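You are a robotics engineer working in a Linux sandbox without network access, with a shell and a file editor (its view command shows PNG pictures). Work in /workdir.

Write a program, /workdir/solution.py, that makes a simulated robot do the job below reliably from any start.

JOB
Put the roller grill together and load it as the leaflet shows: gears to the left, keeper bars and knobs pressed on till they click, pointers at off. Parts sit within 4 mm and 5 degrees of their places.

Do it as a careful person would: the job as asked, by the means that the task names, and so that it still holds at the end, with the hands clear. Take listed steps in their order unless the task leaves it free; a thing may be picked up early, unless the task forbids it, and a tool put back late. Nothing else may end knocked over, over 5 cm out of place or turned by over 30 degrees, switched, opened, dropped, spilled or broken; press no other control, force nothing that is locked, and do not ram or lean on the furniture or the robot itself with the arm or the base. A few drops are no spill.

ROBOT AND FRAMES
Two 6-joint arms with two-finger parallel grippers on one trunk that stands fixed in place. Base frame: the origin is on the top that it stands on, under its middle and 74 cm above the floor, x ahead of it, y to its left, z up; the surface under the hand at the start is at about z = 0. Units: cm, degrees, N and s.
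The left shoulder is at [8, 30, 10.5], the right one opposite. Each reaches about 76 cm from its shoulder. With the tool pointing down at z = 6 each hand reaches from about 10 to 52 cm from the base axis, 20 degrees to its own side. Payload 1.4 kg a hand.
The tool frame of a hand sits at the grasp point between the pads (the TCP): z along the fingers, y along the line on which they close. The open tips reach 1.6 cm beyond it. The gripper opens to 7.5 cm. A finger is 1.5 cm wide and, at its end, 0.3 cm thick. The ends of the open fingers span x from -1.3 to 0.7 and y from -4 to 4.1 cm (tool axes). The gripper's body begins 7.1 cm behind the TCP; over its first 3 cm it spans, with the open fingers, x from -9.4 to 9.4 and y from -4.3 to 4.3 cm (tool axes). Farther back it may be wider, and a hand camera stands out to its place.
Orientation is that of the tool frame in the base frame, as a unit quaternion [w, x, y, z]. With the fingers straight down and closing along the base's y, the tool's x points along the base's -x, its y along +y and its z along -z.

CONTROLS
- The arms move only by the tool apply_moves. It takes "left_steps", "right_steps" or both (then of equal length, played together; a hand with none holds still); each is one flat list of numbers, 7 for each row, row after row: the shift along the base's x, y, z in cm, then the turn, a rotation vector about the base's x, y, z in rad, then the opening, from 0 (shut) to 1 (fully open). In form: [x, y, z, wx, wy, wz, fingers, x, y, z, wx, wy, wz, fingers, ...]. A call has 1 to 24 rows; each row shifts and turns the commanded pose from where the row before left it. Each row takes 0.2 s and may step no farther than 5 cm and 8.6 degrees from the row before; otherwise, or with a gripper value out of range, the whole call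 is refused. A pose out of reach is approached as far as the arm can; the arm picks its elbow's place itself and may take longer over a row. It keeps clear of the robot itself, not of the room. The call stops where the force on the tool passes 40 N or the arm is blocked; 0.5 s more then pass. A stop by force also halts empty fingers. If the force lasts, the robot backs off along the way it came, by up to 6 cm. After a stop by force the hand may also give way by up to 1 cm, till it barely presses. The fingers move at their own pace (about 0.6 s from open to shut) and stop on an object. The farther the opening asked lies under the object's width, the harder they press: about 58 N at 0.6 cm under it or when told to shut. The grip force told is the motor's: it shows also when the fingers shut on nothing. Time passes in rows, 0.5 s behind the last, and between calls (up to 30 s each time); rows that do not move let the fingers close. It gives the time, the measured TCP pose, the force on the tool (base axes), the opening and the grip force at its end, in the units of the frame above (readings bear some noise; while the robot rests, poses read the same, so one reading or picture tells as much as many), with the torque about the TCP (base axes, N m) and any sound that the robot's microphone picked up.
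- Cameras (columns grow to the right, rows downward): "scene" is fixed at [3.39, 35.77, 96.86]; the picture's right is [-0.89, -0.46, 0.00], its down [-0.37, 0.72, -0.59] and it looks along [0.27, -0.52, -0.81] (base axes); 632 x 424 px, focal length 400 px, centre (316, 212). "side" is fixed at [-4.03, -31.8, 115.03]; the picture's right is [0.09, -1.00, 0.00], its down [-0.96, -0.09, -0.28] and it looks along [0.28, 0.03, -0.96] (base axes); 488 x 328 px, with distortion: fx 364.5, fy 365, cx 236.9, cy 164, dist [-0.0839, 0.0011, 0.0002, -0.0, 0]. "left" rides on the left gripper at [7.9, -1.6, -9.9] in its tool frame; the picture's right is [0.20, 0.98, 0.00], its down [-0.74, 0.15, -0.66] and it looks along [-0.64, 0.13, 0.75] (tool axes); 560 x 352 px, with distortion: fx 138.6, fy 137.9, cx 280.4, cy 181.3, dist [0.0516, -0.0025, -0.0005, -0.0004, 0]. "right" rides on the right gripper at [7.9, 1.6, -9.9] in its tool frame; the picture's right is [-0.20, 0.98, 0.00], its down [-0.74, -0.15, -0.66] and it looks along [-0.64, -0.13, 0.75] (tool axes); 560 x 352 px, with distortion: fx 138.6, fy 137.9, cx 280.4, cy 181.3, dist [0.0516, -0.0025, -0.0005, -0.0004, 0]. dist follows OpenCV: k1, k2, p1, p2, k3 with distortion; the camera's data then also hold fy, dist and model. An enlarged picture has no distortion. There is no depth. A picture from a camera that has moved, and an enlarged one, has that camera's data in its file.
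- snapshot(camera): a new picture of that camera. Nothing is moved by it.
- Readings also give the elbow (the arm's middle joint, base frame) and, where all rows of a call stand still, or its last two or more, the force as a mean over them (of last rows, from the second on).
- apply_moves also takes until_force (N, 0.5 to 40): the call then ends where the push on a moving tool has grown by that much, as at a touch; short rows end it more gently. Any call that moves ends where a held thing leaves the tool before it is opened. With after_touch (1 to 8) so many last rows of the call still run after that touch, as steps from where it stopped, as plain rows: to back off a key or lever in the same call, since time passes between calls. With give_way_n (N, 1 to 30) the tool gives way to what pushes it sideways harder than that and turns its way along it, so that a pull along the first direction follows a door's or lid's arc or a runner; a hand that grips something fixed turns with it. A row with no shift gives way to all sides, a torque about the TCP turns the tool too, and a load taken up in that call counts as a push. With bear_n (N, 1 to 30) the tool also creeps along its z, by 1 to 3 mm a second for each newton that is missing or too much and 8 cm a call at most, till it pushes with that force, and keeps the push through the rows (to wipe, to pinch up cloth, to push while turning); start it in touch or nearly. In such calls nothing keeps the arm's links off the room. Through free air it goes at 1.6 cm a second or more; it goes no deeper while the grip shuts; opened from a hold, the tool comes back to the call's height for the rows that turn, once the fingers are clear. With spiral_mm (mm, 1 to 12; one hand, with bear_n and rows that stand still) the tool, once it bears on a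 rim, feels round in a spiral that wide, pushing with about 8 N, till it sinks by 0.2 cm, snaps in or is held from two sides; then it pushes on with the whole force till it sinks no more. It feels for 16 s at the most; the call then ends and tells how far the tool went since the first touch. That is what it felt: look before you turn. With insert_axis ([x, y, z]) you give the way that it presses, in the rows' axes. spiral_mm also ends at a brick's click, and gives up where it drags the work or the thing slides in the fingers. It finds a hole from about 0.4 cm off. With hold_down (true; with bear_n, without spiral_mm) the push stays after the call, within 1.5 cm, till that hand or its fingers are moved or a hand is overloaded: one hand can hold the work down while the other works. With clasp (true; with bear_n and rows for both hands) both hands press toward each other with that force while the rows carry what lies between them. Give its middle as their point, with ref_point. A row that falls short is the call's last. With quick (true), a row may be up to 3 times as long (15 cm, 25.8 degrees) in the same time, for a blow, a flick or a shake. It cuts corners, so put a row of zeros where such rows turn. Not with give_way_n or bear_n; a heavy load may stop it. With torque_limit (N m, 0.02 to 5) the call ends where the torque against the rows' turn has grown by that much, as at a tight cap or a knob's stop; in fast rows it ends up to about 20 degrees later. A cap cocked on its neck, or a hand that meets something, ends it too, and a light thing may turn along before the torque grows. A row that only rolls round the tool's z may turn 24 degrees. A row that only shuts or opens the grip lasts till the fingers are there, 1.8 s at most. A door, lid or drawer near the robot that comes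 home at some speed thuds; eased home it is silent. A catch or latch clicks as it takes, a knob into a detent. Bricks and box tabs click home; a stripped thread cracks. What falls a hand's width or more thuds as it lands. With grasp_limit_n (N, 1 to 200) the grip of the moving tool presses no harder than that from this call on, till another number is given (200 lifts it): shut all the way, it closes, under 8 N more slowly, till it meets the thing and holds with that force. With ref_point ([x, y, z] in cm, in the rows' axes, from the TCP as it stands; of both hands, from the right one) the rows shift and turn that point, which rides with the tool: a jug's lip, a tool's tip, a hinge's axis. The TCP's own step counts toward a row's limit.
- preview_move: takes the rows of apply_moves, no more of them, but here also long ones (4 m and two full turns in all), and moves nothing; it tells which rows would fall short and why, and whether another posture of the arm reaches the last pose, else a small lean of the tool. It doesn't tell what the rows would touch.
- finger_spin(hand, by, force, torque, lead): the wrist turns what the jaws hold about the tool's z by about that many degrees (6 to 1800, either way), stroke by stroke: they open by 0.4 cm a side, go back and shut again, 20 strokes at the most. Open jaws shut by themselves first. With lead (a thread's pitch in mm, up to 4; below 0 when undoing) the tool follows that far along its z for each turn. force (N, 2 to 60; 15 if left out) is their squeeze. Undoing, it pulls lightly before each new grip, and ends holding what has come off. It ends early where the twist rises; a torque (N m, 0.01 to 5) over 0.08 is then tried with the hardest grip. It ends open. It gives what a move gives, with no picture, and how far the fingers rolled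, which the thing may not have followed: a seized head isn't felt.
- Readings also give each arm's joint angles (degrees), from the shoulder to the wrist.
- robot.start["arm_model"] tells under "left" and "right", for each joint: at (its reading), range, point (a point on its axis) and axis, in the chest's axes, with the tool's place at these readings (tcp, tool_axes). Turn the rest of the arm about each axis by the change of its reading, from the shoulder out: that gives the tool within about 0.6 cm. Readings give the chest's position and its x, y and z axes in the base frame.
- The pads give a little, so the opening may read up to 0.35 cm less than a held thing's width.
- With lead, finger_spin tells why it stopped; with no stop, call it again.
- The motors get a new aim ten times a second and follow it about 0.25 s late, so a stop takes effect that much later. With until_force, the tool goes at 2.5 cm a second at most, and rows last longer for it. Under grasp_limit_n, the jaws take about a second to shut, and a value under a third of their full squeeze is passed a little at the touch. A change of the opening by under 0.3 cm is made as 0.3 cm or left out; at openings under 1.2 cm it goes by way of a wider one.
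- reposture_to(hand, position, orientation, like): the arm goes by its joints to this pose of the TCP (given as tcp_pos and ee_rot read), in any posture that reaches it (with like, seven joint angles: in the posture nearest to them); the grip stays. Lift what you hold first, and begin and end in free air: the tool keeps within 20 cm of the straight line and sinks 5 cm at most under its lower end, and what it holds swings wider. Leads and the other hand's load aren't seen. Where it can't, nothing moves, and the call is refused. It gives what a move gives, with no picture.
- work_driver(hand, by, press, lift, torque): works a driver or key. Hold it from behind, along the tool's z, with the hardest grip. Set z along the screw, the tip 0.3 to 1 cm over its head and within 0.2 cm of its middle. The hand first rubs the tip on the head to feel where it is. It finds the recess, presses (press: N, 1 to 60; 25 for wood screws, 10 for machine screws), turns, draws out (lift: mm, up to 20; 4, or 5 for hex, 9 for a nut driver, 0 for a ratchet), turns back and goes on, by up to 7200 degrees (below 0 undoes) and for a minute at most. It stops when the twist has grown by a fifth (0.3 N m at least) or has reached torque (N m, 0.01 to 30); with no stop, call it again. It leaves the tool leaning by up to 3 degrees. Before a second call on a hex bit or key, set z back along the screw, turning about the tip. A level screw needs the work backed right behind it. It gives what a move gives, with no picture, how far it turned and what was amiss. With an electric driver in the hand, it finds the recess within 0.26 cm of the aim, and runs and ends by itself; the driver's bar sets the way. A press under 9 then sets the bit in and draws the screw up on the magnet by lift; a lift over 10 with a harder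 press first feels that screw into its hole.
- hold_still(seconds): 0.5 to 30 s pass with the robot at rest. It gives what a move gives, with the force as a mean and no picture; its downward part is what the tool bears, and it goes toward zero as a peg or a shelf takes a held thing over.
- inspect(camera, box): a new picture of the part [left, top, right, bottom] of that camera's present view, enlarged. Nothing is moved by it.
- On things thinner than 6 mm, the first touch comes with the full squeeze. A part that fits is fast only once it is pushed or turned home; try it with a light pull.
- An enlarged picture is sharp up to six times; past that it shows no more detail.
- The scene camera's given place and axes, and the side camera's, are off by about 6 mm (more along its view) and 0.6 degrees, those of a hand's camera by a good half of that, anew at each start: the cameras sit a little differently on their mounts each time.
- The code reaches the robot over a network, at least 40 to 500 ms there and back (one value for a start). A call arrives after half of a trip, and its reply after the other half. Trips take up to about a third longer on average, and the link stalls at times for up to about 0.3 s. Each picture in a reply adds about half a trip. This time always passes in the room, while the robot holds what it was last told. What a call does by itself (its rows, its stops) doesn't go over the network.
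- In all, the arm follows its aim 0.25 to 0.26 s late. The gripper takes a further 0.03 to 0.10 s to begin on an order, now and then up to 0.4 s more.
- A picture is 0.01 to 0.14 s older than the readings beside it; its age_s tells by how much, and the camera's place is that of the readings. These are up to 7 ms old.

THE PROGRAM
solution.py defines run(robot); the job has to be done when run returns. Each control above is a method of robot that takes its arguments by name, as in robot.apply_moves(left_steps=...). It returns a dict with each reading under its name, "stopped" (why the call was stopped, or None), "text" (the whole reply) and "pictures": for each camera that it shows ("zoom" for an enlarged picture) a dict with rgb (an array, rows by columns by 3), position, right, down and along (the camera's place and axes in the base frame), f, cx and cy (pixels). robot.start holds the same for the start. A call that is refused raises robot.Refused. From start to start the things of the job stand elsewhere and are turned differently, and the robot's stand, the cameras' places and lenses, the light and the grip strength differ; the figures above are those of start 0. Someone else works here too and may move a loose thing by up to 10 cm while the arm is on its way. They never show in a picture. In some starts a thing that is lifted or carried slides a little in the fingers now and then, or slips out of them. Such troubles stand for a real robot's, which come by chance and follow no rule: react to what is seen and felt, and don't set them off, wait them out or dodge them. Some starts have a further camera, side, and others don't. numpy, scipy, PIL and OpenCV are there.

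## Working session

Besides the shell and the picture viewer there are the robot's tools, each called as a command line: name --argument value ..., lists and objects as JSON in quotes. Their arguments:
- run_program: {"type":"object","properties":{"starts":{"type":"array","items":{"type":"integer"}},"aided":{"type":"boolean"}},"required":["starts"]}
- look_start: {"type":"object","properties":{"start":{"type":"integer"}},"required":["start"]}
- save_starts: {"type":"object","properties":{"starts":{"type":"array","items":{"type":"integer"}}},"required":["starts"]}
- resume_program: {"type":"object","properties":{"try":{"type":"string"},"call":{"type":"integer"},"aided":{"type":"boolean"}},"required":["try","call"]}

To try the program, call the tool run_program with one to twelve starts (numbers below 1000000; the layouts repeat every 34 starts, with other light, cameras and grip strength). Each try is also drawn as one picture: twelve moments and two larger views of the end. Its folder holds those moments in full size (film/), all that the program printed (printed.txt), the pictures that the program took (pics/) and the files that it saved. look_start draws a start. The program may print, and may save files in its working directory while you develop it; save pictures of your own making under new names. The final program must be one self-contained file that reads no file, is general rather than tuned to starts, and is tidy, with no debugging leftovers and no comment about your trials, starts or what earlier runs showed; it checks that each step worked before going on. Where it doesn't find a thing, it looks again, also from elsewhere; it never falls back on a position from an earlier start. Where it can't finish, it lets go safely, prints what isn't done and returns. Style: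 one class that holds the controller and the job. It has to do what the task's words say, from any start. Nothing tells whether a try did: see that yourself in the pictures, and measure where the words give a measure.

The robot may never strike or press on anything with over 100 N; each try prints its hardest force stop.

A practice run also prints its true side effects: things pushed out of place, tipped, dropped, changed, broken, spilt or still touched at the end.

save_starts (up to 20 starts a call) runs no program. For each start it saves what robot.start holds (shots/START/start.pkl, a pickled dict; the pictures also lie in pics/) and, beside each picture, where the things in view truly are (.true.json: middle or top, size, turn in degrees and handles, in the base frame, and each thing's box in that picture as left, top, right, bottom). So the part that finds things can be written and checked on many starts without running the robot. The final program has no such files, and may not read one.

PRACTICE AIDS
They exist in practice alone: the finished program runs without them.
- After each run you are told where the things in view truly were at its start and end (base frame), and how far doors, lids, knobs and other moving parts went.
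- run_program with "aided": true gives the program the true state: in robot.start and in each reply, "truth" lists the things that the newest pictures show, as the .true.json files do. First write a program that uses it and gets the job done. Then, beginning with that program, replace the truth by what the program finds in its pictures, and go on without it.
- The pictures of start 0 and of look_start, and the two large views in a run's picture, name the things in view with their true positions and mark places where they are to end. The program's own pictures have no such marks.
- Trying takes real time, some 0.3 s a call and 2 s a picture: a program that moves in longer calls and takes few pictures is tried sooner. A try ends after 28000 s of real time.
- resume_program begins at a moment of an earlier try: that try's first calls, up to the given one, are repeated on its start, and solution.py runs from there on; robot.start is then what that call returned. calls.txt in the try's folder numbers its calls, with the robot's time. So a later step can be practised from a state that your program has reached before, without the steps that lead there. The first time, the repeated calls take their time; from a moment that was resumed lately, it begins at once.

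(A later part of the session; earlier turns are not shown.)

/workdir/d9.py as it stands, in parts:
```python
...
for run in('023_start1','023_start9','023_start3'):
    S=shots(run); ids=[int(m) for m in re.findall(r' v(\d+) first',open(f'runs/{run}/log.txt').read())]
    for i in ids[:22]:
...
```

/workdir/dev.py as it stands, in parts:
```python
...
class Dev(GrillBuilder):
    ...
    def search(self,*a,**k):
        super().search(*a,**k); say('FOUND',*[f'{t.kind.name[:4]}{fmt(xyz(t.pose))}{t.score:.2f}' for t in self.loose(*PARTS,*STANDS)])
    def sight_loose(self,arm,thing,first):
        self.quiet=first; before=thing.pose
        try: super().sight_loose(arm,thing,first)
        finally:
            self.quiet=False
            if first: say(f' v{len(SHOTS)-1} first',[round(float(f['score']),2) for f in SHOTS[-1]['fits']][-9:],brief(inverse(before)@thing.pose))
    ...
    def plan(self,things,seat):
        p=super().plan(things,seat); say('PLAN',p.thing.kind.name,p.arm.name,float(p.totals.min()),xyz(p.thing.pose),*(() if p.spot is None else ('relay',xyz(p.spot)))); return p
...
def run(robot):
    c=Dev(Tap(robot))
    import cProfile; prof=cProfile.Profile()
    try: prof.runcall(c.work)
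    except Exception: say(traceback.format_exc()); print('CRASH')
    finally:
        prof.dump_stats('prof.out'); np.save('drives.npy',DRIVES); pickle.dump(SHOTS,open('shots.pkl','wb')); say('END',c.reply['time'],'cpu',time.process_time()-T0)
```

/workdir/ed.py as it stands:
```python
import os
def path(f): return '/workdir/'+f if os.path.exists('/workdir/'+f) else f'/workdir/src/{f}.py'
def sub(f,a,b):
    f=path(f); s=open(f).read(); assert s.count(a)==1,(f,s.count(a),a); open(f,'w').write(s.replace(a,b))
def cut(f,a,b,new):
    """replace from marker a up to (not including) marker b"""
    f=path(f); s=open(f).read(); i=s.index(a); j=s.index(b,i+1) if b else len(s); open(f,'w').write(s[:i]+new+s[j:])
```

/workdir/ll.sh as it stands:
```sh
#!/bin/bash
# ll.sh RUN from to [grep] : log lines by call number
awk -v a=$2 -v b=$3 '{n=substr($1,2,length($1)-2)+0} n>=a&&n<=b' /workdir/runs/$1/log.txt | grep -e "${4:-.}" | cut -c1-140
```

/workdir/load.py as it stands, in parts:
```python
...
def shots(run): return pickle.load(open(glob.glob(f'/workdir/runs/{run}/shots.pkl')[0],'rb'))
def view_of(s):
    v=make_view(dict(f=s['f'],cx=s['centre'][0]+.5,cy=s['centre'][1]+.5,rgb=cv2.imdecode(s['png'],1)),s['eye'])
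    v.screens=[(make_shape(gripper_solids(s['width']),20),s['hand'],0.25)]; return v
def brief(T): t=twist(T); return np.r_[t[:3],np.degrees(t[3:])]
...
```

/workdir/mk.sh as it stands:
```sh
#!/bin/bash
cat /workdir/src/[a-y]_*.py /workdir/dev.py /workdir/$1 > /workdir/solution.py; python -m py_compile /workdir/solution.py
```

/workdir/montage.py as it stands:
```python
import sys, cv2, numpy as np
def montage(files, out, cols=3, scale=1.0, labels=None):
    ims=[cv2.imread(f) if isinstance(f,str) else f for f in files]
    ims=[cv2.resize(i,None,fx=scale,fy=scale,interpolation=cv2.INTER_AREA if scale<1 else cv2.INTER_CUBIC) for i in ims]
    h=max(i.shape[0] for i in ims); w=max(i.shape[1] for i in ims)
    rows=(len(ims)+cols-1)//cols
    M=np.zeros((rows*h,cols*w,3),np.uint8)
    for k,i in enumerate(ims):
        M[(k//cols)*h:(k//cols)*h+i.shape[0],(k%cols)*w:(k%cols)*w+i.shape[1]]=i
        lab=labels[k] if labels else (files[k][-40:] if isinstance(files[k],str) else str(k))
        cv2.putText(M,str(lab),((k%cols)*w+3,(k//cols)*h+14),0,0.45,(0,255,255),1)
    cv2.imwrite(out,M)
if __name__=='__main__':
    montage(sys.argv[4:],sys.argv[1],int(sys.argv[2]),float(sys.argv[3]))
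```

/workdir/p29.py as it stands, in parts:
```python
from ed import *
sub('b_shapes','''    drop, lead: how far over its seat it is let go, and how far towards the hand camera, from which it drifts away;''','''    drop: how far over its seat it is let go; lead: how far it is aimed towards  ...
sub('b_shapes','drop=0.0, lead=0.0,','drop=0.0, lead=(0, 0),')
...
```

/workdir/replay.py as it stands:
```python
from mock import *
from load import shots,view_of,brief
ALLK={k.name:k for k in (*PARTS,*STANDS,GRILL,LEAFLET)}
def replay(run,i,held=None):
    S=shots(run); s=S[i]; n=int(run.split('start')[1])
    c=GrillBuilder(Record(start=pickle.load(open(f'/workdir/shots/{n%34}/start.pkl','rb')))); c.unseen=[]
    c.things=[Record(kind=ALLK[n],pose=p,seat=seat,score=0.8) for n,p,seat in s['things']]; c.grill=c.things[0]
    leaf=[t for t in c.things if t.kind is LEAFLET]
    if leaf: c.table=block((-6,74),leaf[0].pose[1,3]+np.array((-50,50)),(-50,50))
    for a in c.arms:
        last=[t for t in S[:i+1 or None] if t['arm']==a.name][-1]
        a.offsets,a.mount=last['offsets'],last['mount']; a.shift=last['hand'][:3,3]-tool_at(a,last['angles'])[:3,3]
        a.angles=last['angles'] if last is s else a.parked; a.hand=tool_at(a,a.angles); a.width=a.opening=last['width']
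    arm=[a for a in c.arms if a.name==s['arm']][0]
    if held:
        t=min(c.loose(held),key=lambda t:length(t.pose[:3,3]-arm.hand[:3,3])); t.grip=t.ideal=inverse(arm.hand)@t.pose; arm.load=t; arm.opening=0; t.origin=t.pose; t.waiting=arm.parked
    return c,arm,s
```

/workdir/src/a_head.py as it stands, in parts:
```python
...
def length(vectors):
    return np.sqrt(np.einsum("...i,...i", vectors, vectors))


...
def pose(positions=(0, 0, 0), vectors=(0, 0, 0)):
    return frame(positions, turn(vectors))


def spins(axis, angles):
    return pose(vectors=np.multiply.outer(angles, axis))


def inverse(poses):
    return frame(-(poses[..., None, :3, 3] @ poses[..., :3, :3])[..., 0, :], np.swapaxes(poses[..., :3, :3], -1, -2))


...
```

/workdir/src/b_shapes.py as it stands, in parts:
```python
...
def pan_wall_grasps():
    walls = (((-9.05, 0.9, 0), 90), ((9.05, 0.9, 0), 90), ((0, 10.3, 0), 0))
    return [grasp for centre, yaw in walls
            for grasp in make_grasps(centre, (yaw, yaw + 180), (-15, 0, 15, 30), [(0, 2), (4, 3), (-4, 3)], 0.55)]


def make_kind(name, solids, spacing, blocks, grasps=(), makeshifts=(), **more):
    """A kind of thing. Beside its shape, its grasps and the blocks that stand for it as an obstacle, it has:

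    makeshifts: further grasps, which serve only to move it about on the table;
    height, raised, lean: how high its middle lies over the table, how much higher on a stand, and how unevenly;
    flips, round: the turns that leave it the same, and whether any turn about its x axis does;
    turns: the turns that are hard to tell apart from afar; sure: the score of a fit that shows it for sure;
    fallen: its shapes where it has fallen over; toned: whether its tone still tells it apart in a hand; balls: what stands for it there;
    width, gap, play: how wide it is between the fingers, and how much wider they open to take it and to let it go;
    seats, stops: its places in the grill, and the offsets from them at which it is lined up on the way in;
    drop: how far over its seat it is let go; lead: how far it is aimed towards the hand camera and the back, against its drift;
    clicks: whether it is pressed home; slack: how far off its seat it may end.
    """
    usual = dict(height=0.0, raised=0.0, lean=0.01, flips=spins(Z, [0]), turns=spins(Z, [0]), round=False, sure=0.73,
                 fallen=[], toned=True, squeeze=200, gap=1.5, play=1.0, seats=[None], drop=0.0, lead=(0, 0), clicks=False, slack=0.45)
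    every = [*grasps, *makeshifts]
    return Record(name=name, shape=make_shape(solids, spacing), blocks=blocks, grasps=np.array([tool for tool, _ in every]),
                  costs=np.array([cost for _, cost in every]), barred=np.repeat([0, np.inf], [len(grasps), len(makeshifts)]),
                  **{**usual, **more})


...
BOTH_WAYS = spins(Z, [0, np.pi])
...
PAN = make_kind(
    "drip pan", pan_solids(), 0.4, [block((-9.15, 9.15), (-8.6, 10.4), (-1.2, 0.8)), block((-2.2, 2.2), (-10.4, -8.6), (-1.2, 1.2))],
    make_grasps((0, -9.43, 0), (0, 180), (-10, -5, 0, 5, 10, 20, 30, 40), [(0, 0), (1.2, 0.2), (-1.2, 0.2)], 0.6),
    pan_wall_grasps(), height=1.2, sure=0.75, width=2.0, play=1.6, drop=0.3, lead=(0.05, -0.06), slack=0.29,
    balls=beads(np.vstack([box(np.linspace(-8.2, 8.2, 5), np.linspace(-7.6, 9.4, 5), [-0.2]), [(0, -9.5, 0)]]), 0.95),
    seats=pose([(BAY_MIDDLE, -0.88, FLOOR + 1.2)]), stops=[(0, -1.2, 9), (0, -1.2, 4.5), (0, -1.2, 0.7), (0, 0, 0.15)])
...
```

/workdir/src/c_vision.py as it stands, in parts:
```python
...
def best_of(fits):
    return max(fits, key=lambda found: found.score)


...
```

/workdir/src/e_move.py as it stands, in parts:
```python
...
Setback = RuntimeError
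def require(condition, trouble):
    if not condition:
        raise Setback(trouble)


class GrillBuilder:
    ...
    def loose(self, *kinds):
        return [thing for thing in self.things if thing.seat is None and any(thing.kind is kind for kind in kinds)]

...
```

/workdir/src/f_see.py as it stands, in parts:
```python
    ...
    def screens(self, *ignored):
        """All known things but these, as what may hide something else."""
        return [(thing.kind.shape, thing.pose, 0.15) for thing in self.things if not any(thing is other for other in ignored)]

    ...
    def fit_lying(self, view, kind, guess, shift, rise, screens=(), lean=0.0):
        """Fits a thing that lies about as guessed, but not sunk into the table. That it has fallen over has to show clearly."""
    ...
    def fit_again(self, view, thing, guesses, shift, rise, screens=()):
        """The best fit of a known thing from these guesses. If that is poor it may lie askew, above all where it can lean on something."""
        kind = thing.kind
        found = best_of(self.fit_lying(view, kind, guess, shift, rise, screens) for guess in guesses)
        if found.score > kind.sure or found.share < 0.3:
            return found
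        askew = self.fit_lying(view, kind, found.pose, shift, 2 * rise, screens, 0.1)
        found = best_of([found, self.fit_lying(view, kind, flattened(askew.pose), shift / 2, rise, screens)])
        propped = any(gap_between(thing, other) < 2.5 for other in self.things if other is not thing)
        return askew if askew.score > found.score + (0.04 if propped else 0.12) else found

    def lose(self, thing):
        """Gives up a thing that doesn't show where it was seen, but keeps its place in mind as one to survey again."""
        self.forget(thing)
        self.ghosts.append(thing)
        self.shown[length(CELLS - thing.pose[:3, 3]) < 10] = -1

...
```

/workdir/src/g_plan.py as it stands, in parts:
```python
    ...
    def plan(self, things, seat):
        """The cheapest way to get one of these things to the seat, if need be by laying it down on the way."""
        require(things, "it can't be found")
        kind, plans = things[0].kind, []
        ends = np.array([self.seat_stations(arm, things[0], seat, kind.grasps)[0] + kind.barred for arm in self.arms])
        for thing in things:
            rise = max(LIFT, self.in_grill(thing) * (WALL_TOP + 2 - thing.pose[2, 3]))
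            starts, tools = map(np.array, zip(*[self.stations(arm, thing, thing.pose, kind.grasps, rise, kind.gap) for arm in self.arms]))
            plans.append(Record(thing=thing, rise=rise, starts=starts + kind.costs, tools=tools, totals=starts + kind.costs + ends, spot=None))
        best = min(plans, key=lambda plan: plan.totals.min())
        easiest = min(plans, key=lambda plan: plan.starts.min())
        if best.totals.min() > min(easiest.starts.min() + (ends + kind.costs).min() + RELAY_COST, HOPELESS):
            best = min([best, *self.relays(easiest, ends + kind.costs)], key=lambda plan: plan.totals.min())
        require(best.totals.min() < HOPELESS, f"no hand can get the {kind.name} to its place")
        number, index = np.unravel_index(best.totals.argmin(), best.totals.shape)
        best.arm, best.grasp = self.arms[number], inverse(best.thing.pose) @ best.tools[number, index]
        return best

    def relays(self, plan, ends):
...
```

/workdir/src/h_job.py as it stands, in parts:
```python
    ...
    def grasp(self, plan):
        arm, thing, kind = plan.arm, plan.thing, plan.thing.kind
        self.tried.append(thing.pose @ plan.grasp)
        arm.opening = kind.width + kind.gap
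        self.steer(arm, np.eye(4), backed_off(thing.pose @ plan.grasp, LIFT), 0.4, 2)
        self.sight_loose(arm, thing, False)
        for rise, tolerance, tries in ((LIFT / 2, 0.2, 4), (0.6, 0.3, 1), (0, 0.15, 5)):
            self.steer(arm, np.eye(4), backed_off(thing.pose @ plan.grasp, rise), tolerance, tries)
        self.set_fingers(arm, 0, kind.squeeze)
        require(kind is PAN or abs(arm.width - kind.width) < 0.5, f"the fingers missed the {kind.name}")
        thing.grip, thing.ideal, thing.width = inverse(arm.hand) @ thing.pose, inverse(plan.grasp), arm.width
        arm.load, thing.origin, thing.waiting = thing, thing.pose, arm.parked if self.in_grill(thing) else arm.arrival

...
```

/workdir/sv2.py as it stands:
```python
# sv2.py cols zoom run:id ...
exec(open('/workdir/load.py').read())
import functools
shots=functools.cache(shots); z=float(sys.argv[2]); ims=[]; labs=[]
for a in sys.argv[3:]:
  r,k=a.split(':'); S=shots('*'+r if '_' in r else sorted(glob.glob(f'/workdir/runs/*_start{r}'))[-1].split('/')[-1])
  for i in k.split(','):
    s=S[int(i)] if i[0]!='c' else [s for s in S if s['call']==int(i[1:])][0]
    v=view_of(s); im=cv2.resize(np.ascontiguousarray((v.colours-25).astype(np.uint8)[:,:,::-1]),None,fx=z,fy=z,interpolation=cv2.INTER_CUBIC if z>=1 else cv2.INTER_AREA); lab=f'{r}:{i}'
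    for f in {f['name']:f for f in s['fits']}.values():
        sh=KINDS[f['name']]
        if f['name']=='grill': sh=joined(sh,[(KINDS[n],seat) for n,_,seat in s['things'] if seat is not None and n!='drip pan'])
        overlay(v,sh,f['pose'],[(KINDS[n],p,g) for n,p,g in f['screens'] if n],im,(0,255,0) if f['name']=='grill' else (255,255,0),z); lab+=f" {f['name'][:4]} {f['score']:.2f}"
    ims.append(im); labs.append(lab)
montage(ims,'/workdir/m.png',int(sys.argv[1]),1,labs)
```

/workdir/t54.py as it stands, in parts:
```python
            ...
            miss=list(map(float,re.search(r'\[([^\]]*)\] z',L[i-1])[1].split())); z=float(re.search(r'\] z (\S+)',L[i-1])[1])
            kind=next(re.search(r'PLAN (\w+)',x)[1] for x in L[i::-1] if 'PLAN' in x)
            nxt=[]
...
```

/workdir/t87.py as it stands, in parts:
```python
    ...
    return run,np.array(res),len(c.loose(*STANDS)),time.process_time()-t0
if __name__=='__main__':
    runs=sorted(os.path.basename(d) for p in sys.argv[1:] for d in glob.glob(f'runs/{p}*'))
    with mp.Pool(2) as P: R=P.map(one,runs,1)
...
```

```bash
cd /workdir && grep "PLAN drip" runs/055_start451/log.txt; ./ll.sh 055_start451 160 303 | cut -c1-170 | head -70
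```

```text
[139] PLAN drip pan right 1.63 [30.7 -32.9 0.9 91]
[143] PLAN drip pan right 2.84 [30.4 -32.4 1.1 90]
[616] PLAN drip pan right 0.51 [24.6 -32.2 1.2 90]
[1122] PLAN drip pan right 10.37 [21.7 -34.4 1 -90] relay [26 -32.5 1.2 70]
[1125] PLAN drip pan right 10.59 [21.7 -34.4 1 -90] relay [27.7 -32.4 1.2 90]
[1131] PLAN drip pan right 12.02 [25.2 -31.2 0.7 -91] relay [27.2 -33.2 1.2 109]
[1135] PLAN drip pan right 13.45 [25.8 -31.5 1.2 -91] relay [27.8 -31.5 1.2 69]
[1159] PLAN drip pan right 0.58 [27.6 -31.6 1.4 70]
[163]  v35 drip p 0.60/0.63 [0.27 -0.43 -0.03 0.2 -0.4 0.2]
[163]  v35 drip p 0.65/0.65 [0.4 -0.49 -0.15 -1.1 0.6 -0.1]
[163]  v35 grill 0.78/0.20 [0.1 -0.31 -0.1 -0.4 -0.1 0.2]
[163]  seat [0.16 0.02 13.87 -1 0.7 0.8]
[167]   steer 4/0.25 [0.18 -0.1 -0.03 -0.2 -0.1 -0.3] z 13.56 F [2 2 -1] lag [0.4 -1.8 0.6 0.8 -1.9 0.6] q [63 7 3 70 -1 -21]
[168]  v36 drip p 0.65/0.66 [-0.12 -0.56 -0.16 -1.2 0 0.3]
[168]  v36 drip p 0.63/0.65 [-0.01 -0.54 -0.04 -1.8 0 -0.1]
[168]  v36 grill 0.78/0.19 [0 0.01 0.13 -0.1 -0.1 -0]
[168]  seat [0.06 -1.38 10.05 -0.2 -0 0.1]
[171]   steer 3/0.09 [0.03 0.01 -0.04 -0.4 -0 -0.1] z 12.79 F [0 2 -2] lag [-0.1 -2.2 1.1 -1.9 -2.1 1]
[172]  v37 drip p 0.63/0.65 [-0.06 -0.47 -0.16 -0.9 -0.1 0.3]
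[172]  v37 drip p 0.61/0.65 [0.12 -0.44 -0.15 -0.8 0.8 -0.5]
[172]  v37 grill 0.75/0.26 [0.11 0.31 0.13 0.1 0.1 -0.4]
[172]  seat [-0.09 -1.38 9.17 -0.2 -0.3 0.3]
[176]   steer 4/0.09 [-0.09 -0.05 0.01 0.6 0.3 -0.1] z 12.80 F [1 2 -0] lag [-0.2 -1.9 0.6 -1.3 0.1 0.8] q [62 7 5 67 -1 -20]
[177]  v38 drip p 0.62/0.65 [0.1 -0.48 -0.16 -1.3 0.3 0.1]
[177]  v38 drip p 0.63/0.65 [0.11 -0.44 -0.18 -1.2 0.4 0.3]
[177]  v38 grill 0.77/0.17 [-0.14 -0.11 -0.01 -0 0.1 0.1]
[177]  seat [0.17 -1.16 9.31 0.2 0.5 -0.5]
[178]   steer 1/0.09 [-0.01 0.01 -0.08 0 0.8 -0.2] z 12.74 F [0 3 -1] lag [-0.1 -1.9 0.5 -1.4 -0 -1]
[179]  v39 drip p 0.66/0.65 [0.01 -0.52 -0.19 -1.3 -0 0.2]
[179]  v39 drip p 0.63/0.65 [0.02 -0.52 -0.14 -1.6 -0.1 0]
[179]  v39 grill 0.78/0.21 [-0 0.02 -0 -0 0 -0]
[179]  seat [0.01 -1.24 9.24 -0 0.7 -0]
[181]   steer 2/0.13 [-0 0 0.01 -0.3 -0.6 -0.2] z 12.06 F [1 2 -2] lag [-0.2 -2.3 0.4 -1.6 -1.9 0.8] q [62 8 5 67 -1 -20]
[183]   steer 2/0.13 [-0.04 -0.05 -0.08 -0.3 0.4 0.1] z 11.23 F [1 3 0] lag [-0.1 -2.1 0.6 -1.4 -0.1 -0.6] q [62 7 8 64 -1 -21]
[185]   steer 2/0.13 [0.04 0.05 -0.17 -0.7 -1 0] z 10.46 F [-0 -1 -1] lag [-0 0.6 0.4 -1.5 -2 -0.7] q [62 9 8 64 -1 -21]
[187]   steer 2/0.13 [-0.03 -0 0.11 0.4 0.1 -0] z 9.83 F [1 3 -0] lag [0.2 -1.9 0.8 -1.4 -2 0.8] q [63 8 11 61 -2 -20]
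[189]   steer 2/0.13 [-0.08 0.08 0.13 0.3 -1 -0] z 9.13 F [1 2 -1] lag [0.2 -2.3 0.6 -1.5 -1.8 -0.9] q [63 9 11 60 -2 -20]
[193]   steer 4/0.09 [0.16 -0.05 -0.13 -0.1 -0.1 0.1] z 8.20 F [-1 -1 -0] lag [-0.2 0.8 0.4 0.9 -2 0.9] q [62 8 14 57 -1 -21]
[194]  v40 drip p 0.63/0.64 [-0.07 -0.42 -0.07 -0.2 -0.4 -0.1]
[194]  v40 drip p 0.67/0.65 [-0.07 -0.46 -0.24 -0.8 0.8 -0.2]
[194]  v40 grill 0.75/0.17 [0.09 -0.15 -0.13 0.1 -0 -0.1]
[194]  seat [0.03 -0.99 4.95 0.9 -0.4 -0.1]
[196]   steer 2/0.09 [0.03 0.02 0.01 0.3 -0.3 -0.2] z 8.14 F [-0 -1 -0] lag [-0.2 0.8 0.3 -1.4 0 -0.9]
[197]  v41 drip p 0.70/0.65 [0.01 -0.47 -0.18 -1 1 -0.2]
[197]  v41 drip p 0.70/0.65 [0.01 -0.47 -0.19 -0.9 1.1 -0.2]
[197]  v41 grill 0.74/0.18 [-0.08 -0.07 0.03 -0.3 -0.1 0]
[197]  seat [0.11 -1.2 4.61 -0.2 0.8 -0.2]
[201]   steer 4/0.09 [0.29 -0.03 -0.26 -0.2 -0.3 -0] z 8.04 F [-0 -3 -3] lag [0.5 1.1 -2 1.2 -2.1 1.1] q [63 9 14 58 -1 -21]
[202]  v42 drip p 0.63/0.50 [0.04 -0.44 -0.18 -0.9 0.1 0]
[202]  v42 drip p 0.63/0.58 [0.06 -0.44 -0.2 -0.6 0.3 -0.4]
[202]  v42 grill 0.76/0.14 [-0.02 -0.16 0.02 -0.3 -0.1 0.3]
[202]  seat [0.32 -1.09 4.48 0.2 -0.1 -0.1]
[204]   steer 2/0.09 [0.03 -0.07 -0.02 -0.2 0.7 -0.1] z 8.36 F [-1 -2 -2] lag [0.4 1.1 -1.5 1 -2.3 -0.7]
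[205]  v43 drip p 0.68/0.65 [-0.02 -0.48 -0.13 -0.8 -0 -0.1]
[205]  v43 drip p 0.67/0.65 [-0.02 -0.48 -0.16 -0.7 -0 -0.1]
[205]  v43 grill 0.76/0.17 [-0.08 -0.13 0.03 -0.2 -0.1 0.1]
[205]  seat [0.11 -1.22 4.75 0.1 0.7 -0.3]
[207]   steer 2/0.13 [-0.06 -0.03 0.02 -0.5 -0.7 -0] z 7.71 F [-0 0 -2] lag [0.3 -2.3 -1.3 0.9 -0.1 1] q [63 10 13 58 -1 -21]
[208]   steer 1/0.13 [0.1 0.01 -0.02 -0.1 -0.4 -0.2] z 6.84 F [1 2 -1] lag [0.3 -2.4 1 -1.7 -2.1 0.8]
[210]   steer 2/0.13 [-0.06 0.11 0.25 0.1 -0.1 -0] z 6.33 F [2 2 -1] lag [0.3 -1.9 0.2 -1.1 -1.9 -0.6] q [63 10 16 54 -1 -21]
[212]   steer 2/0.13 [-0 0.06 0.03 -0.4 -1.4 -0] z 5.45 F [2 2 -2] lag [0.3 -2.3 0 -1.2 -1.9 1.1] q [63 12 16 54 -1 -21]
[216]   steer 4/0.09 [-0.03 -0.01 0.09 0.4 0.5 0.1] z 4.62 F [2 2 -2] lag [0.1 -2 0.4 -1.2 -0.2 -0.7] q [63 10 20 50 -1 -20]
[217]  v44 drip p 0.69/0.65 [0.02 -0.46 -0.14 -1 -0.2 -0.1]
[217]  v44 drip p 0.69/0.65 [0.02 -0.5 -0.1 -1.1 -0.3 -0.1]
[217]  v44 grill 0.78/0.11 [-0.13 0.07 0.13 0.2 0.1 0]
[217]  seat [0.09 -1.24 0.98 0 0.1 0.1]
[219]   steer 2/0.13 [0 -0.09 -0.06 -0.2 -0.3 -0.1] z 4.33 F [-3 -1 -1] lag [-0.3 0.7 -1.4 -1.5 -2.1 0.9] q [62 12 19 50 -1 -21]
[224] SETTLE [0.2 0 0 -0.2 0.5 0.2] time: 443.7|left_tcp_pos: [19.0, 57.41, 23.26]|left_ee_rot: [0.241, -0.534, 0.79
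[224]   steer 5/0.09 [0.03 -0.83 -0.31 -1.2 -0.5 -0.3] z 3.97 F [1 -1 -1] lag [-0.2 0 0 0.2 -0.5 -0.2]
[225]  v45 drip p 0.66/0.65 [0.01 -0.49 -0.1 -0.7 -0.1 -0.1]
[225]  v45 drip p 0.67/0.65 [0.01 -0.51 -0.09 -0.7 -0.1 -0.1]
[225]  v45 grill 0.77/0.11 [0.21 0.14 -0.25 -0.2 -0.1 -0.1]
[225]  seat [-0.19 -1.01 0.43 -0.8 -0.5 -0.2]
[227]   steer 2/0.13 [0.03 -0.34 -0.22 -0.4 -1.3 0.2] z 3.72 F [-4 -1 2] lag [-0.2 1.1 0 -3.6 -4.5 -2.1] q [62 13 19 50 -1 -22]
[230] SETTLE [0.2 -0.1 -0.1 -0.2 0.5 0.2] time: 449.8|left_tcp_pos: [19.01, 57.41, 23.27]|left_ee_rot: [0.241, -0.534, 0.7
[232] SETTLE [0.2 -0.1 -0.1 -0.3 0.4 0.2] time: 452.3|left_tcp_pos: [19.01, 57.41, 23.28]|left_ee_rot: [0.241, -0.535, 0.7
[234] SETTLE [0.3 0 -0.1 -0.1 0.7 0.3] time: 454.6|left_tcp_pos: [19.01, 57.41, 23.28]|left_ee_rot: [0.241, -0.535, 0.7
[234]   steer 7/0.09 [-0.17 -1.04 -0.45 -2.4 0.5 -0.1] z 3.79 F [-1 0 0] lag [-0.3 0 0.1 0.1 -0.7 -0.3]
```

```bash
cd /workdir && ./ll.sh 055_start449 495 511 | cut -c1-140; ./ll.sh 055_start451 139 162 | cut -c1-120 | grep -v steer; python sv2.py 3 0.8 055_start449:104,105,106,107,112,113
```

```text
[495]  v103 grill 0.79/0.89 [-0.02 0.02 0.12 0.1 -0.4 0.1]
[495]  v103 roller 0.82/0.70 [0.02 -0.04 0.09 0 -0.6 -0.3]
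[495] CHECK roller [0.02 -0.04 0.09 0 -0.6 -0.3]
[495] REVIEWED 0
[495] PLAN keeper bar right 1.99 [28.2 -51.7 0.2 142]
[502]  v104 first [0.8] [0.44 0.16 0.34 0 0 0]
[502] PLAN keeper bar right 1.98 [27.8 -51.5 0.6 142]
[506]  v105 first [0.78] [-0.04 -0.07 0.25 0 0 -0.4]
[507]   steer 1/0.4 [0.12 0.26 0.06 -0 -0 0.2] z 5.42 F [0 -0 1] lag [0.7 0.7 1 -1 1 0.8]
[508]  v106 keeper 0.77/1.00 [-0.06 -0.01 -0.32 1 -0.5 -0]
[509]   steer 1/0.2 [0.11 0.02 -0.11 -0.1 0 -0.5] z 3.55 F [0 1 2] lag [-0.4 0.8 1 -1.2 1 -0.5]
[510]   steer 1/0.3 [0.02 -0.21 0.17 2 -1.4 0] z 2.23 F [1 1 1] lag [-0.2 0.9 0.6 -1 -1.3 0.9] q [-30 14 24 56 -32 100]
[511]   steer 1/0.15 [0.02 -0.12 0.08 0.3 -0.2 -0.3] z 1.72 F [3 -1 -0] lag [-0.3 -1.8 0.9 -1.3 1.1 -0.6]
[139] survey v30 [12 -52 0] missing [0, 0, 0, 0, 0, 0, 0]
[139] FOUND knob[53.6 32.2 1 -116]0.84 knob[60.3 38.5 0.9 -21]0.83 keep[28.4 -46.8 1.1 95]0.83 keep[7.1 -53.6 1.1 52]0.8
[139] PLAN drip pan right 1.63 [30.7 -32.9 0.9 91]
[143]  v31 first [0.84, 0.78, 0.68, 0.69, 0.68] [0.53 0.32 0.22 0 0 -0.4]
[143] PLAN drip pan right 2.84 [30.4 -32.4 1.1 90]
[147]  v32 first [0.84, 0.78, 0.68, 0.68, 0.68] [-0.06 -0.05 0.1 0 0 0.3]
[149]  v33 drip p 0.66/0.93 [0.1 0.08 -0.13 0.3 -0.1 -0.2]
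[149]  v33 drip p 0.66/0.93 [-0 0.02 -0.06 0.3 0.1 0]
[149]  v33 drip p 0.66/0.93 [0.01 -0.01 0.04 0.4 -0.1 -0]
[157]   fingers 0.00 -> 0.26 56.80
[159]  v34 drip p 0.64/0.64 [-0.19 -0.55 -0.2 -0.7 0.2 -1.2]
[159] MOUNT
```

View /workdir/m.png

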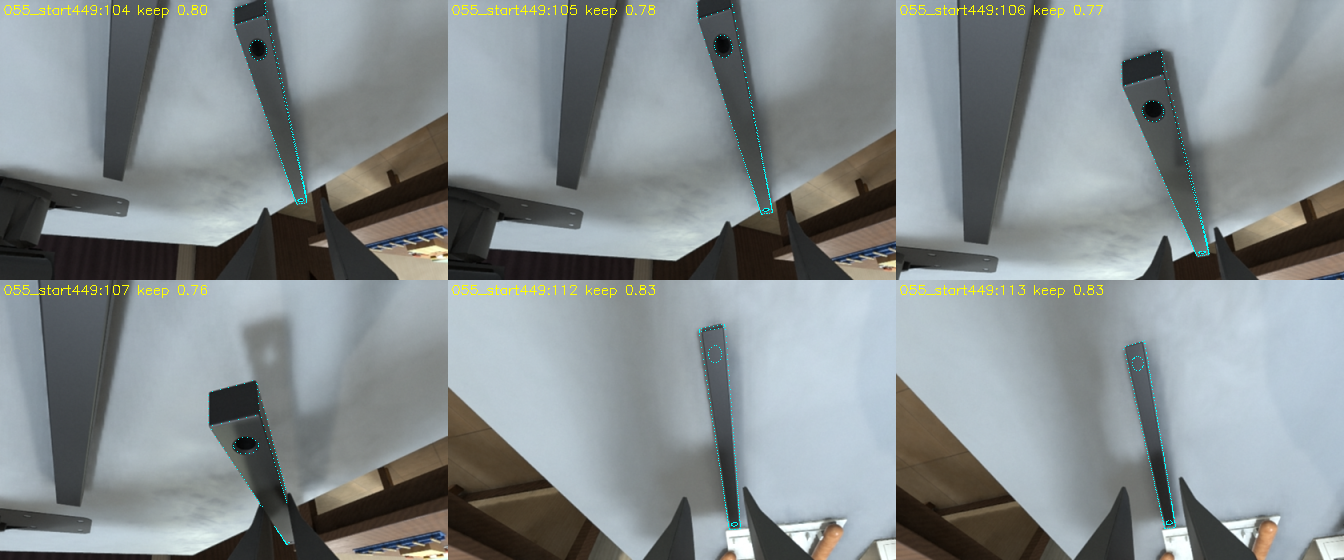

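```bash
cd /workdir && grep "survey\|PLAN drip\|first" runs/055_start449/log.txt | head -9 | cut -c1-110; ./ll.sh 055_start449 85 125 | cut -c1-140 | grep "steer\|fingers\| v" | head -14; python sv2.py 3 0.8 055_start449:17,18,21,22,23,24; cp m.png m2.png; python sv2.py 3 0.8 055_start451:17,30,31,32,33,34
```

```text
[68] survey v17 [22 -36 0] missing [0, 5, 0, 2, 2, 1, 0]
[71] survey v18 [52 -36 0] missing [0, 5, 0, 2, 0, 1, 0]
[78] survey v19 [52 34 0] missing [0, 4, 0, 0, 0, 1, 0]
[82] survey v20 [22 34 0] missing [0, 1, 0, 0, 0, 1, 0]
[85] survey v21 [16 12 0] missing [0, 0, 0, 0, 0, 0, 0]
[85] PLAN drip pan right 10.15 [24.7 -26.8 1 -91] relay [26 -26.3 1.2 89]
[92]  v22 first [0.81, 0.86, 0.86] [0.13 -0.14 0.01 0 0 0.4]
[117] PLAN drip pan right 0.76 [25.9 -26.2 1.3 89]
[123]  v26 first [0.84, 0.8] [-0.49 1.92 -0.25 0 0 0.1]
[85] survey v21 [16 12 0] missing [0, 0, 0, 0, 0, 0, 0]
[92]  v22 first [0.81, 0.86, 0.86] [0.13 -0.14 0.01 0 0 0.4]
[93]   steer 1/0.4 [-0.06 -0.05 -0.25 0.3 -0.4 0] z 5.77 F [0 -0 2] lag [0.7 1.1 1 -1.4 -0.9 -0.6]
[94]  v23 drip p 0.30/0.53 [0.52 0.56 0.44 0.6 -0.1 -0.2]
[94]  v23 drip p 0.79/0.53 [1 0.47 -0.11 -0.4 -1.9 -0.9]
[94]  v23 drip p 0.78/0.55 [0.09 0.1 -0.11 -0 -0.6 0.2]
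[97]   steer 3/0.2 [0.08 -0.12 0.12 0.1 -0.2 0] z 3.93 F [-3 1 -0] lag [-0.2 1.1 -1.1 1.4 -0.7 1]
[98]   steer 1/0.3 [0.1 -0 -0.13 -0.5 1.2 0.2] z 3.04 F [-2 -0 2] lag [-0.2 1.6 -1.2 -1.3 1.2 0.8] q [-14 23 14 66 -2 -12]
[103]   steer 5/0.15 [0.02 -0.08 -0.48 1.2 1.1 0.1] z 2.75 F [3 2 18] lag [0.2 4.1 2.3 -3.3 -0.1 0.8] q [-13 23 14 65 -4 -12]
[104]   fingers 0.00 -> 0.26 53.20
[106]  v24 drip p 0.82/0.37 [0.01 -0.01 -0.27 -0.6 -0.4 -0.3]
[112]  v25 drip p 0.80/0.38 [-0.13 0.02 -0.22 -0 -1 -0.2]
[112]  v25 drip p 0.80/0.37 [-0.12 0.07 -0.3 -0 -0.5 -0.2]
[114]   steer 2/0.3 [-0.24 0.22 0.06 0.1 0.5 0.1] z 3.86 F [1 2 -2] lag [0.4 -0 0.4 1.2 -2.6 0.1] q [69 -30 61 51 -15 -112]
```

View /workdir/m2.png

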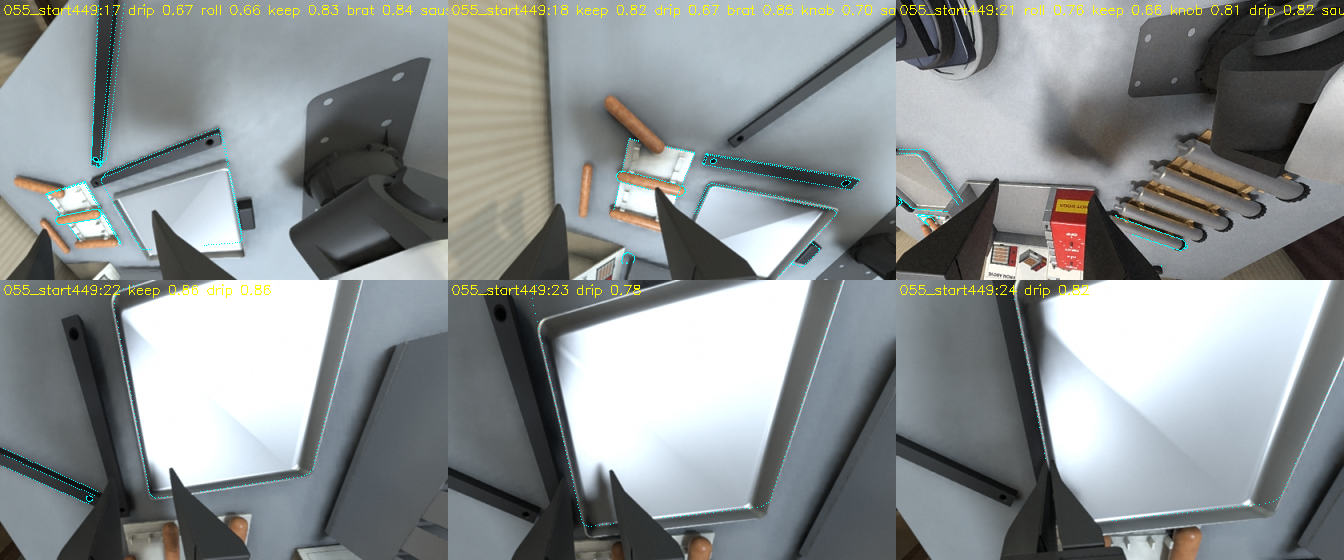

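View /workdir/m.png

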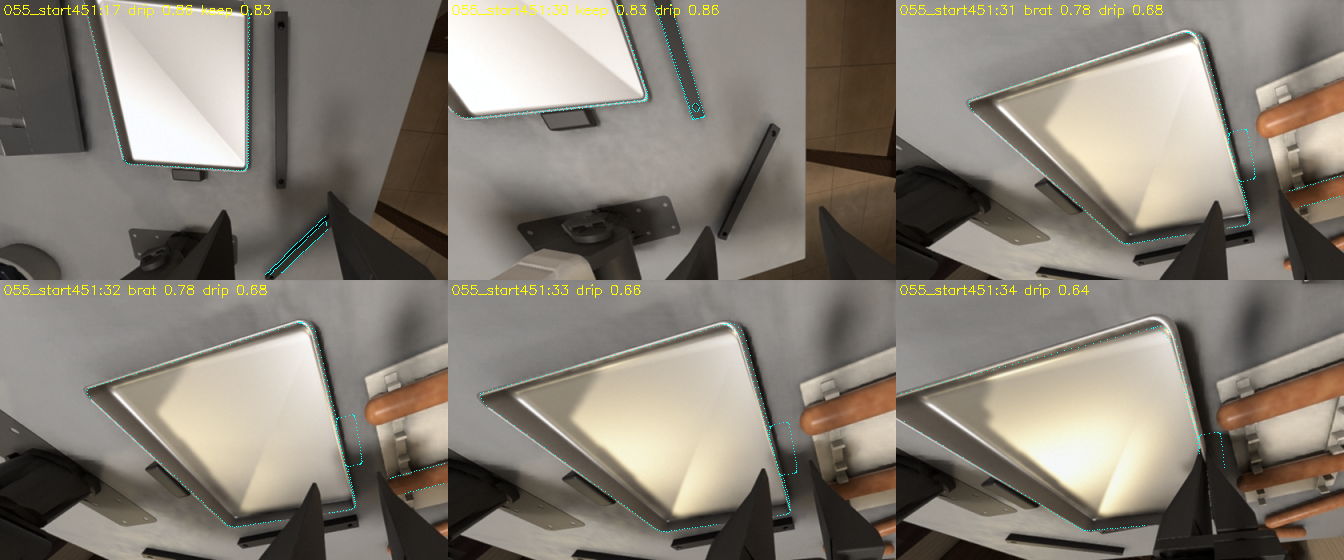

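```bash
cd /workdir && cat > t89.py <<'E'
from replay import *
import glob,os,re,multiprocessing as mp
FL=pose((0,1.8,0),np.pi*Z)
def one(run):
    L=open(f'runs/{run}/log.txt').read().split('\n'); out=[]; kind=None; S=shots(run)
    for l in L:
        m=re.search(r'PLAN (\w+)',l)
        if m: kind=m[1]
        m=re.search(r' v(\d+) first',l)
        if m and kind=='drip':
            i=int(m[1]); c,arm,s=replay(run,i); v=view_of(s); t=c.loose(PAN)[0]
            a=c.fit_again(v,t,t.pose[None],0.5,0.4,c.screens(t)); b=c.fit_again(v,t,(t.pose@FL)[None],0.5,0.4,c.screens(t))
            out.append(f'{a.score*100:.0f}/{b.score*100:.0f}')
    return run[-3:]+':'+','.join(out)
if __name__=='__main__':
    runs=sorted(os.path.basename(d) for p in sys.argv[1:] for d in glob.glob(f'runs/{p}*'))
    with mp.Pool(2) as P: print(*P.map(one,runs,1))
E
python t89.py 053 054 055; cat > t90.py <<'E'
import glob,re,numpy as np,sys
R={};W=[]
for f in sorted(sum([glob.glob(f'runs/{r}_*/log.txt') for r in sys.argv[1:]],[])):
    L=open(f).read().split('\n'); state=0
    for l in L:
        m=re.search(r'PLAN (\w+)',l)
        if m: kind=m[1]; state=1; sh=[]
        m=re.search(r' v\d+ \w+ ?\w* ([\d.]+)/[\d.]+ \[(.*)\]',l)
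        if m and state: sh.append((float(m[1]),np.array(m[2].split(),float)))
        if 'SETBACK' in l: state=0
        m=re.search(r'fingers 0.00 -> ([\d.]+)',l)
        if m and state:
            state=0
            if kind=='drip': W.append(float(m[1]))
            if sh:
                s=sh[0][1] if len(sh)==1 or sh[0][0]>0.7 else max(sh[:2],key=lambda a:a[0])[1]; R.setdefault(kind,[]).append((np.hypot(*s[:2]),f[-11:-8]))
for k,v in R.items(): v.sort(reverse=True); print(k,len(v),np.percentile([a for a,_ in v],[50,90]).round(2),[f'{a:.2f}@{b}' for a,b in v[:7]])
print(np.unique(np.round(W,1),return_counts=True))
E
python t90.py 040 043 050 053 054 055
```

```text
397:84/65,84/64 398:80/73 399:83/61 402:79/65,80/65 406:84/74 407:85/61,83/69 408:85/66,85/65 409:78/73 410:84/68,80/67 411:84/60,86/62,82/73 412:84/76,80/66,80/67 413:80/67,79/66 414:81/70 415:87/65,82/66,82/65 416:78/75,76/61 417:80/73 418:79/62 420:83/70,82/70 421:81/66 422:85/65,84/62,84/84,84/84 423:85/60,81/72,85/64,77/81,84/83 424:46/40,78/70,81/65,82/67 431:82/59,83/61,80/68,81/72 439:85/61,82/73,82/71 440:35/52,86/61 441:85/63,79/69 442:84/62,84/61 443:79/75 444:83/70,82/68,81/65 445:86/61,83/72,84/66 446:86/75,78/64 447:80/66,78/65 448:81/69 449:86/67,79/65,82/67 450:78/75,81/68 451:68/81,68/82,72/83,63/65,84/68,84/70,82/66
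drip 104 [0.13 0.24] ['1.10@449', '0.39@423', '0.37@t53', '0.35@439', '0.31@354', '0.29@441', '0.27@450']
roller 356 [0.1  0.23] ['0.45@421', '0.43@t53', '0.39@t49', '0.37@402', '0.37@444', '0.37@411', '0.33@415']
keeper 149 [0.09 0.22] ['0.35@t61', '0.30@t52', '0.29@402', '0.29@450', '0.27@349', '0.27@t65', '0.27@t48']
knob 166 [0.13 0.32] ['0.61@439', '0.49@377', '0.46@t38', '0.45@413', '0.45@386', '0.43@377', '0.42@371']
bratwurst 282 [0.12 0.33] ['0.85@t43', '0.49@t49', '0.48@413', '0.48@376', '0.46@348', '0.41@t53', '0.40@387']
(array([0.2, 0.3, 2. , 2.1]), array([ 5,  8, 34, 57]))
```

```bash
cd /workdir && cat > t91.py <<'E'
from load import *
import os,re
D={'knob':[],'roller':[]}
for d in sorted(glob.glob('runs/05[0345]_*')):
    run=os.path.basename(d); S=shots(run); kind=None
    for l in open(d+'/log.txt'):
        m=re.search(r'PLAN (\w+)',l)
        if m: kind=m[1]
        m=re.search(r' v(\d+) first',l)
        if m and kind in D:
            s=S[int(m[1])]; F=[f for f in s['fits'] if f['name']==kind]
            if not F: continue
            F=[f for f in F if length(f['guess'][:3,3]-F[-1]['guess'][:3,3])<1.2]; b=max(F,key=lambda f:f['score'])
            o=[f['score'] for f in F if abs(brief(inverse(b['pose'])@f['pose'])[5])>25]
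            D[kind].append((b['score']-max(o+[0.66]),b['score'],run[-3:]))
for k,v in D.items(): v.sort(); print(k,len(v),np.percentile([a[0] for a in v],[10,50,90]).round(2),[f'{a:.2f}/{b:.2f}@{c}' for a,b,c in v[:8]])
E
python t91.py
```

```text
knob 170 [0.09 0.12 0.15] ['0.00/0.73@421', '0.02/0.68@424', '0.03/0.79@386', '0.03/0.74@387', '0.03/0.79@386', '0.04/0.73@387', '0.04/0.70@431', '0.05/0.78@398']
roller 353 [0.02 0.09 0.13] ['0.00/0.67@446', '0.00/0.66@379', '0.00/0.66@379', '0.00/0.66@451', '0.00/0.66@396', '0.01/0.72@448', '0.01/0.70@412', '0.01/0.70@412']
```

```bash
cd /workdir && cat > p30.py <<'E'
from ed import *
sub('b_shapes','''    turns: the turns that are hard to tell apart from afar; sure: the score of a fit that shows it for sure;''',
'''    turns, doubtful: the turns that are hard to tell apart from afar, and by how much a turned fit has to be better;
    sure: the score of a fit that shows it for sure;''')
sub('b_shapes','''turns=spins(Z, [0]), round=False, sure=0.73,
                 fallen=[],''','''turns=spins(Z, [0]), doubtful=0.0, round=False, sure=0.73,
                 fallen=[],''')
sub('b_shapes','''    pan_wall_grasps(), height=1.2, sure=0.75, width=2.0,''','''    pan_wall_grasps(), height=1.2, turns=pose(0.9 * Y) @ BOTH_WAYS @ pose(-0.9 * Y), doubtful=0.06, sure=0.75,
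    width=2.0,''')
sub('f_see','''        found = best_of(self.fit_lying(view, kind, guess, shift, rise, screens) for guess in guesses)
''','''        fits = [self.fit_lying(view, kind, guess, shift, rise, screens) for guess in guesses]
        found = best_of(fits) if best_of(fits).score > fits[0].score + kind.doubtful else fits[0]
''')
sub('g_plan','''        best.arm, best.grasp = self.arms[number], inverse(best.thing.pose) @ best.tools[number, index]
''','''        best.arm, best.grasp = self.arms[number], inverse(best.thing.pose) @ best.tools[number, index]
        best.by_wall = kind is PAN and kind.barred[index] > 0
''')
sub('h_job','''        arm, thing, kind = plan.arm, plan.thing, plan.thing.kind
        self.tried.append(thing.pose @ plan.grasp)
''','''        arm, thing, kind, planned = plan.arm, plan.thing, plan.thing.kind, plan.thing.pose
        self.tried.append(thing.pose @ plan.grasp)
''')
sub('h_job','''        self.sight_loose(arm, thing, False)
''','''        self.sight_loose(arm, thing, False)
        if length((thing.pose - planned)[:2, 3]) > 0.65:
            self.lose(thing)
            raise Setback(f"the {kind.name} has been moved")
''')
sub('h_job','require(kind is PAN or abs(','require(plan.by_wall or abs(')
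E
python p30.py; python mock.py 10 | cut -c1-200; ./mk.sh x0.py; cat > t92.py <<'E'
from replay import *
for run,i in(('055_start451',31),('055_start449',22),('054_start423',0)):
    if not i: continue
    c,arm,s=replay(run,i); v=view_of(s); c.picture=lambda *a:v; t=c.loose(PAN)[0]; b=t.pose; c.sight_loose(arm,t,True); print(brief(b),brief(t.pose))
E
python t92.py
```

```text
10 dr: R1 | ro: L1 L1 L1 L1 L2 | ke: R2 R0 | kn: L3 L14>L0 | br: R2 R2 R2 R2 19s
[ 30.69 -32.89   0.88   0.     0.    90.59] [ 28.55 -32.38   1.1    0.     0.   -89.66]
[ 24.71 -26.78   0.95  -0.    -0.   -90.59] [ 24.57 -26.92   0.96  -0.    -0.   -90.17]
```

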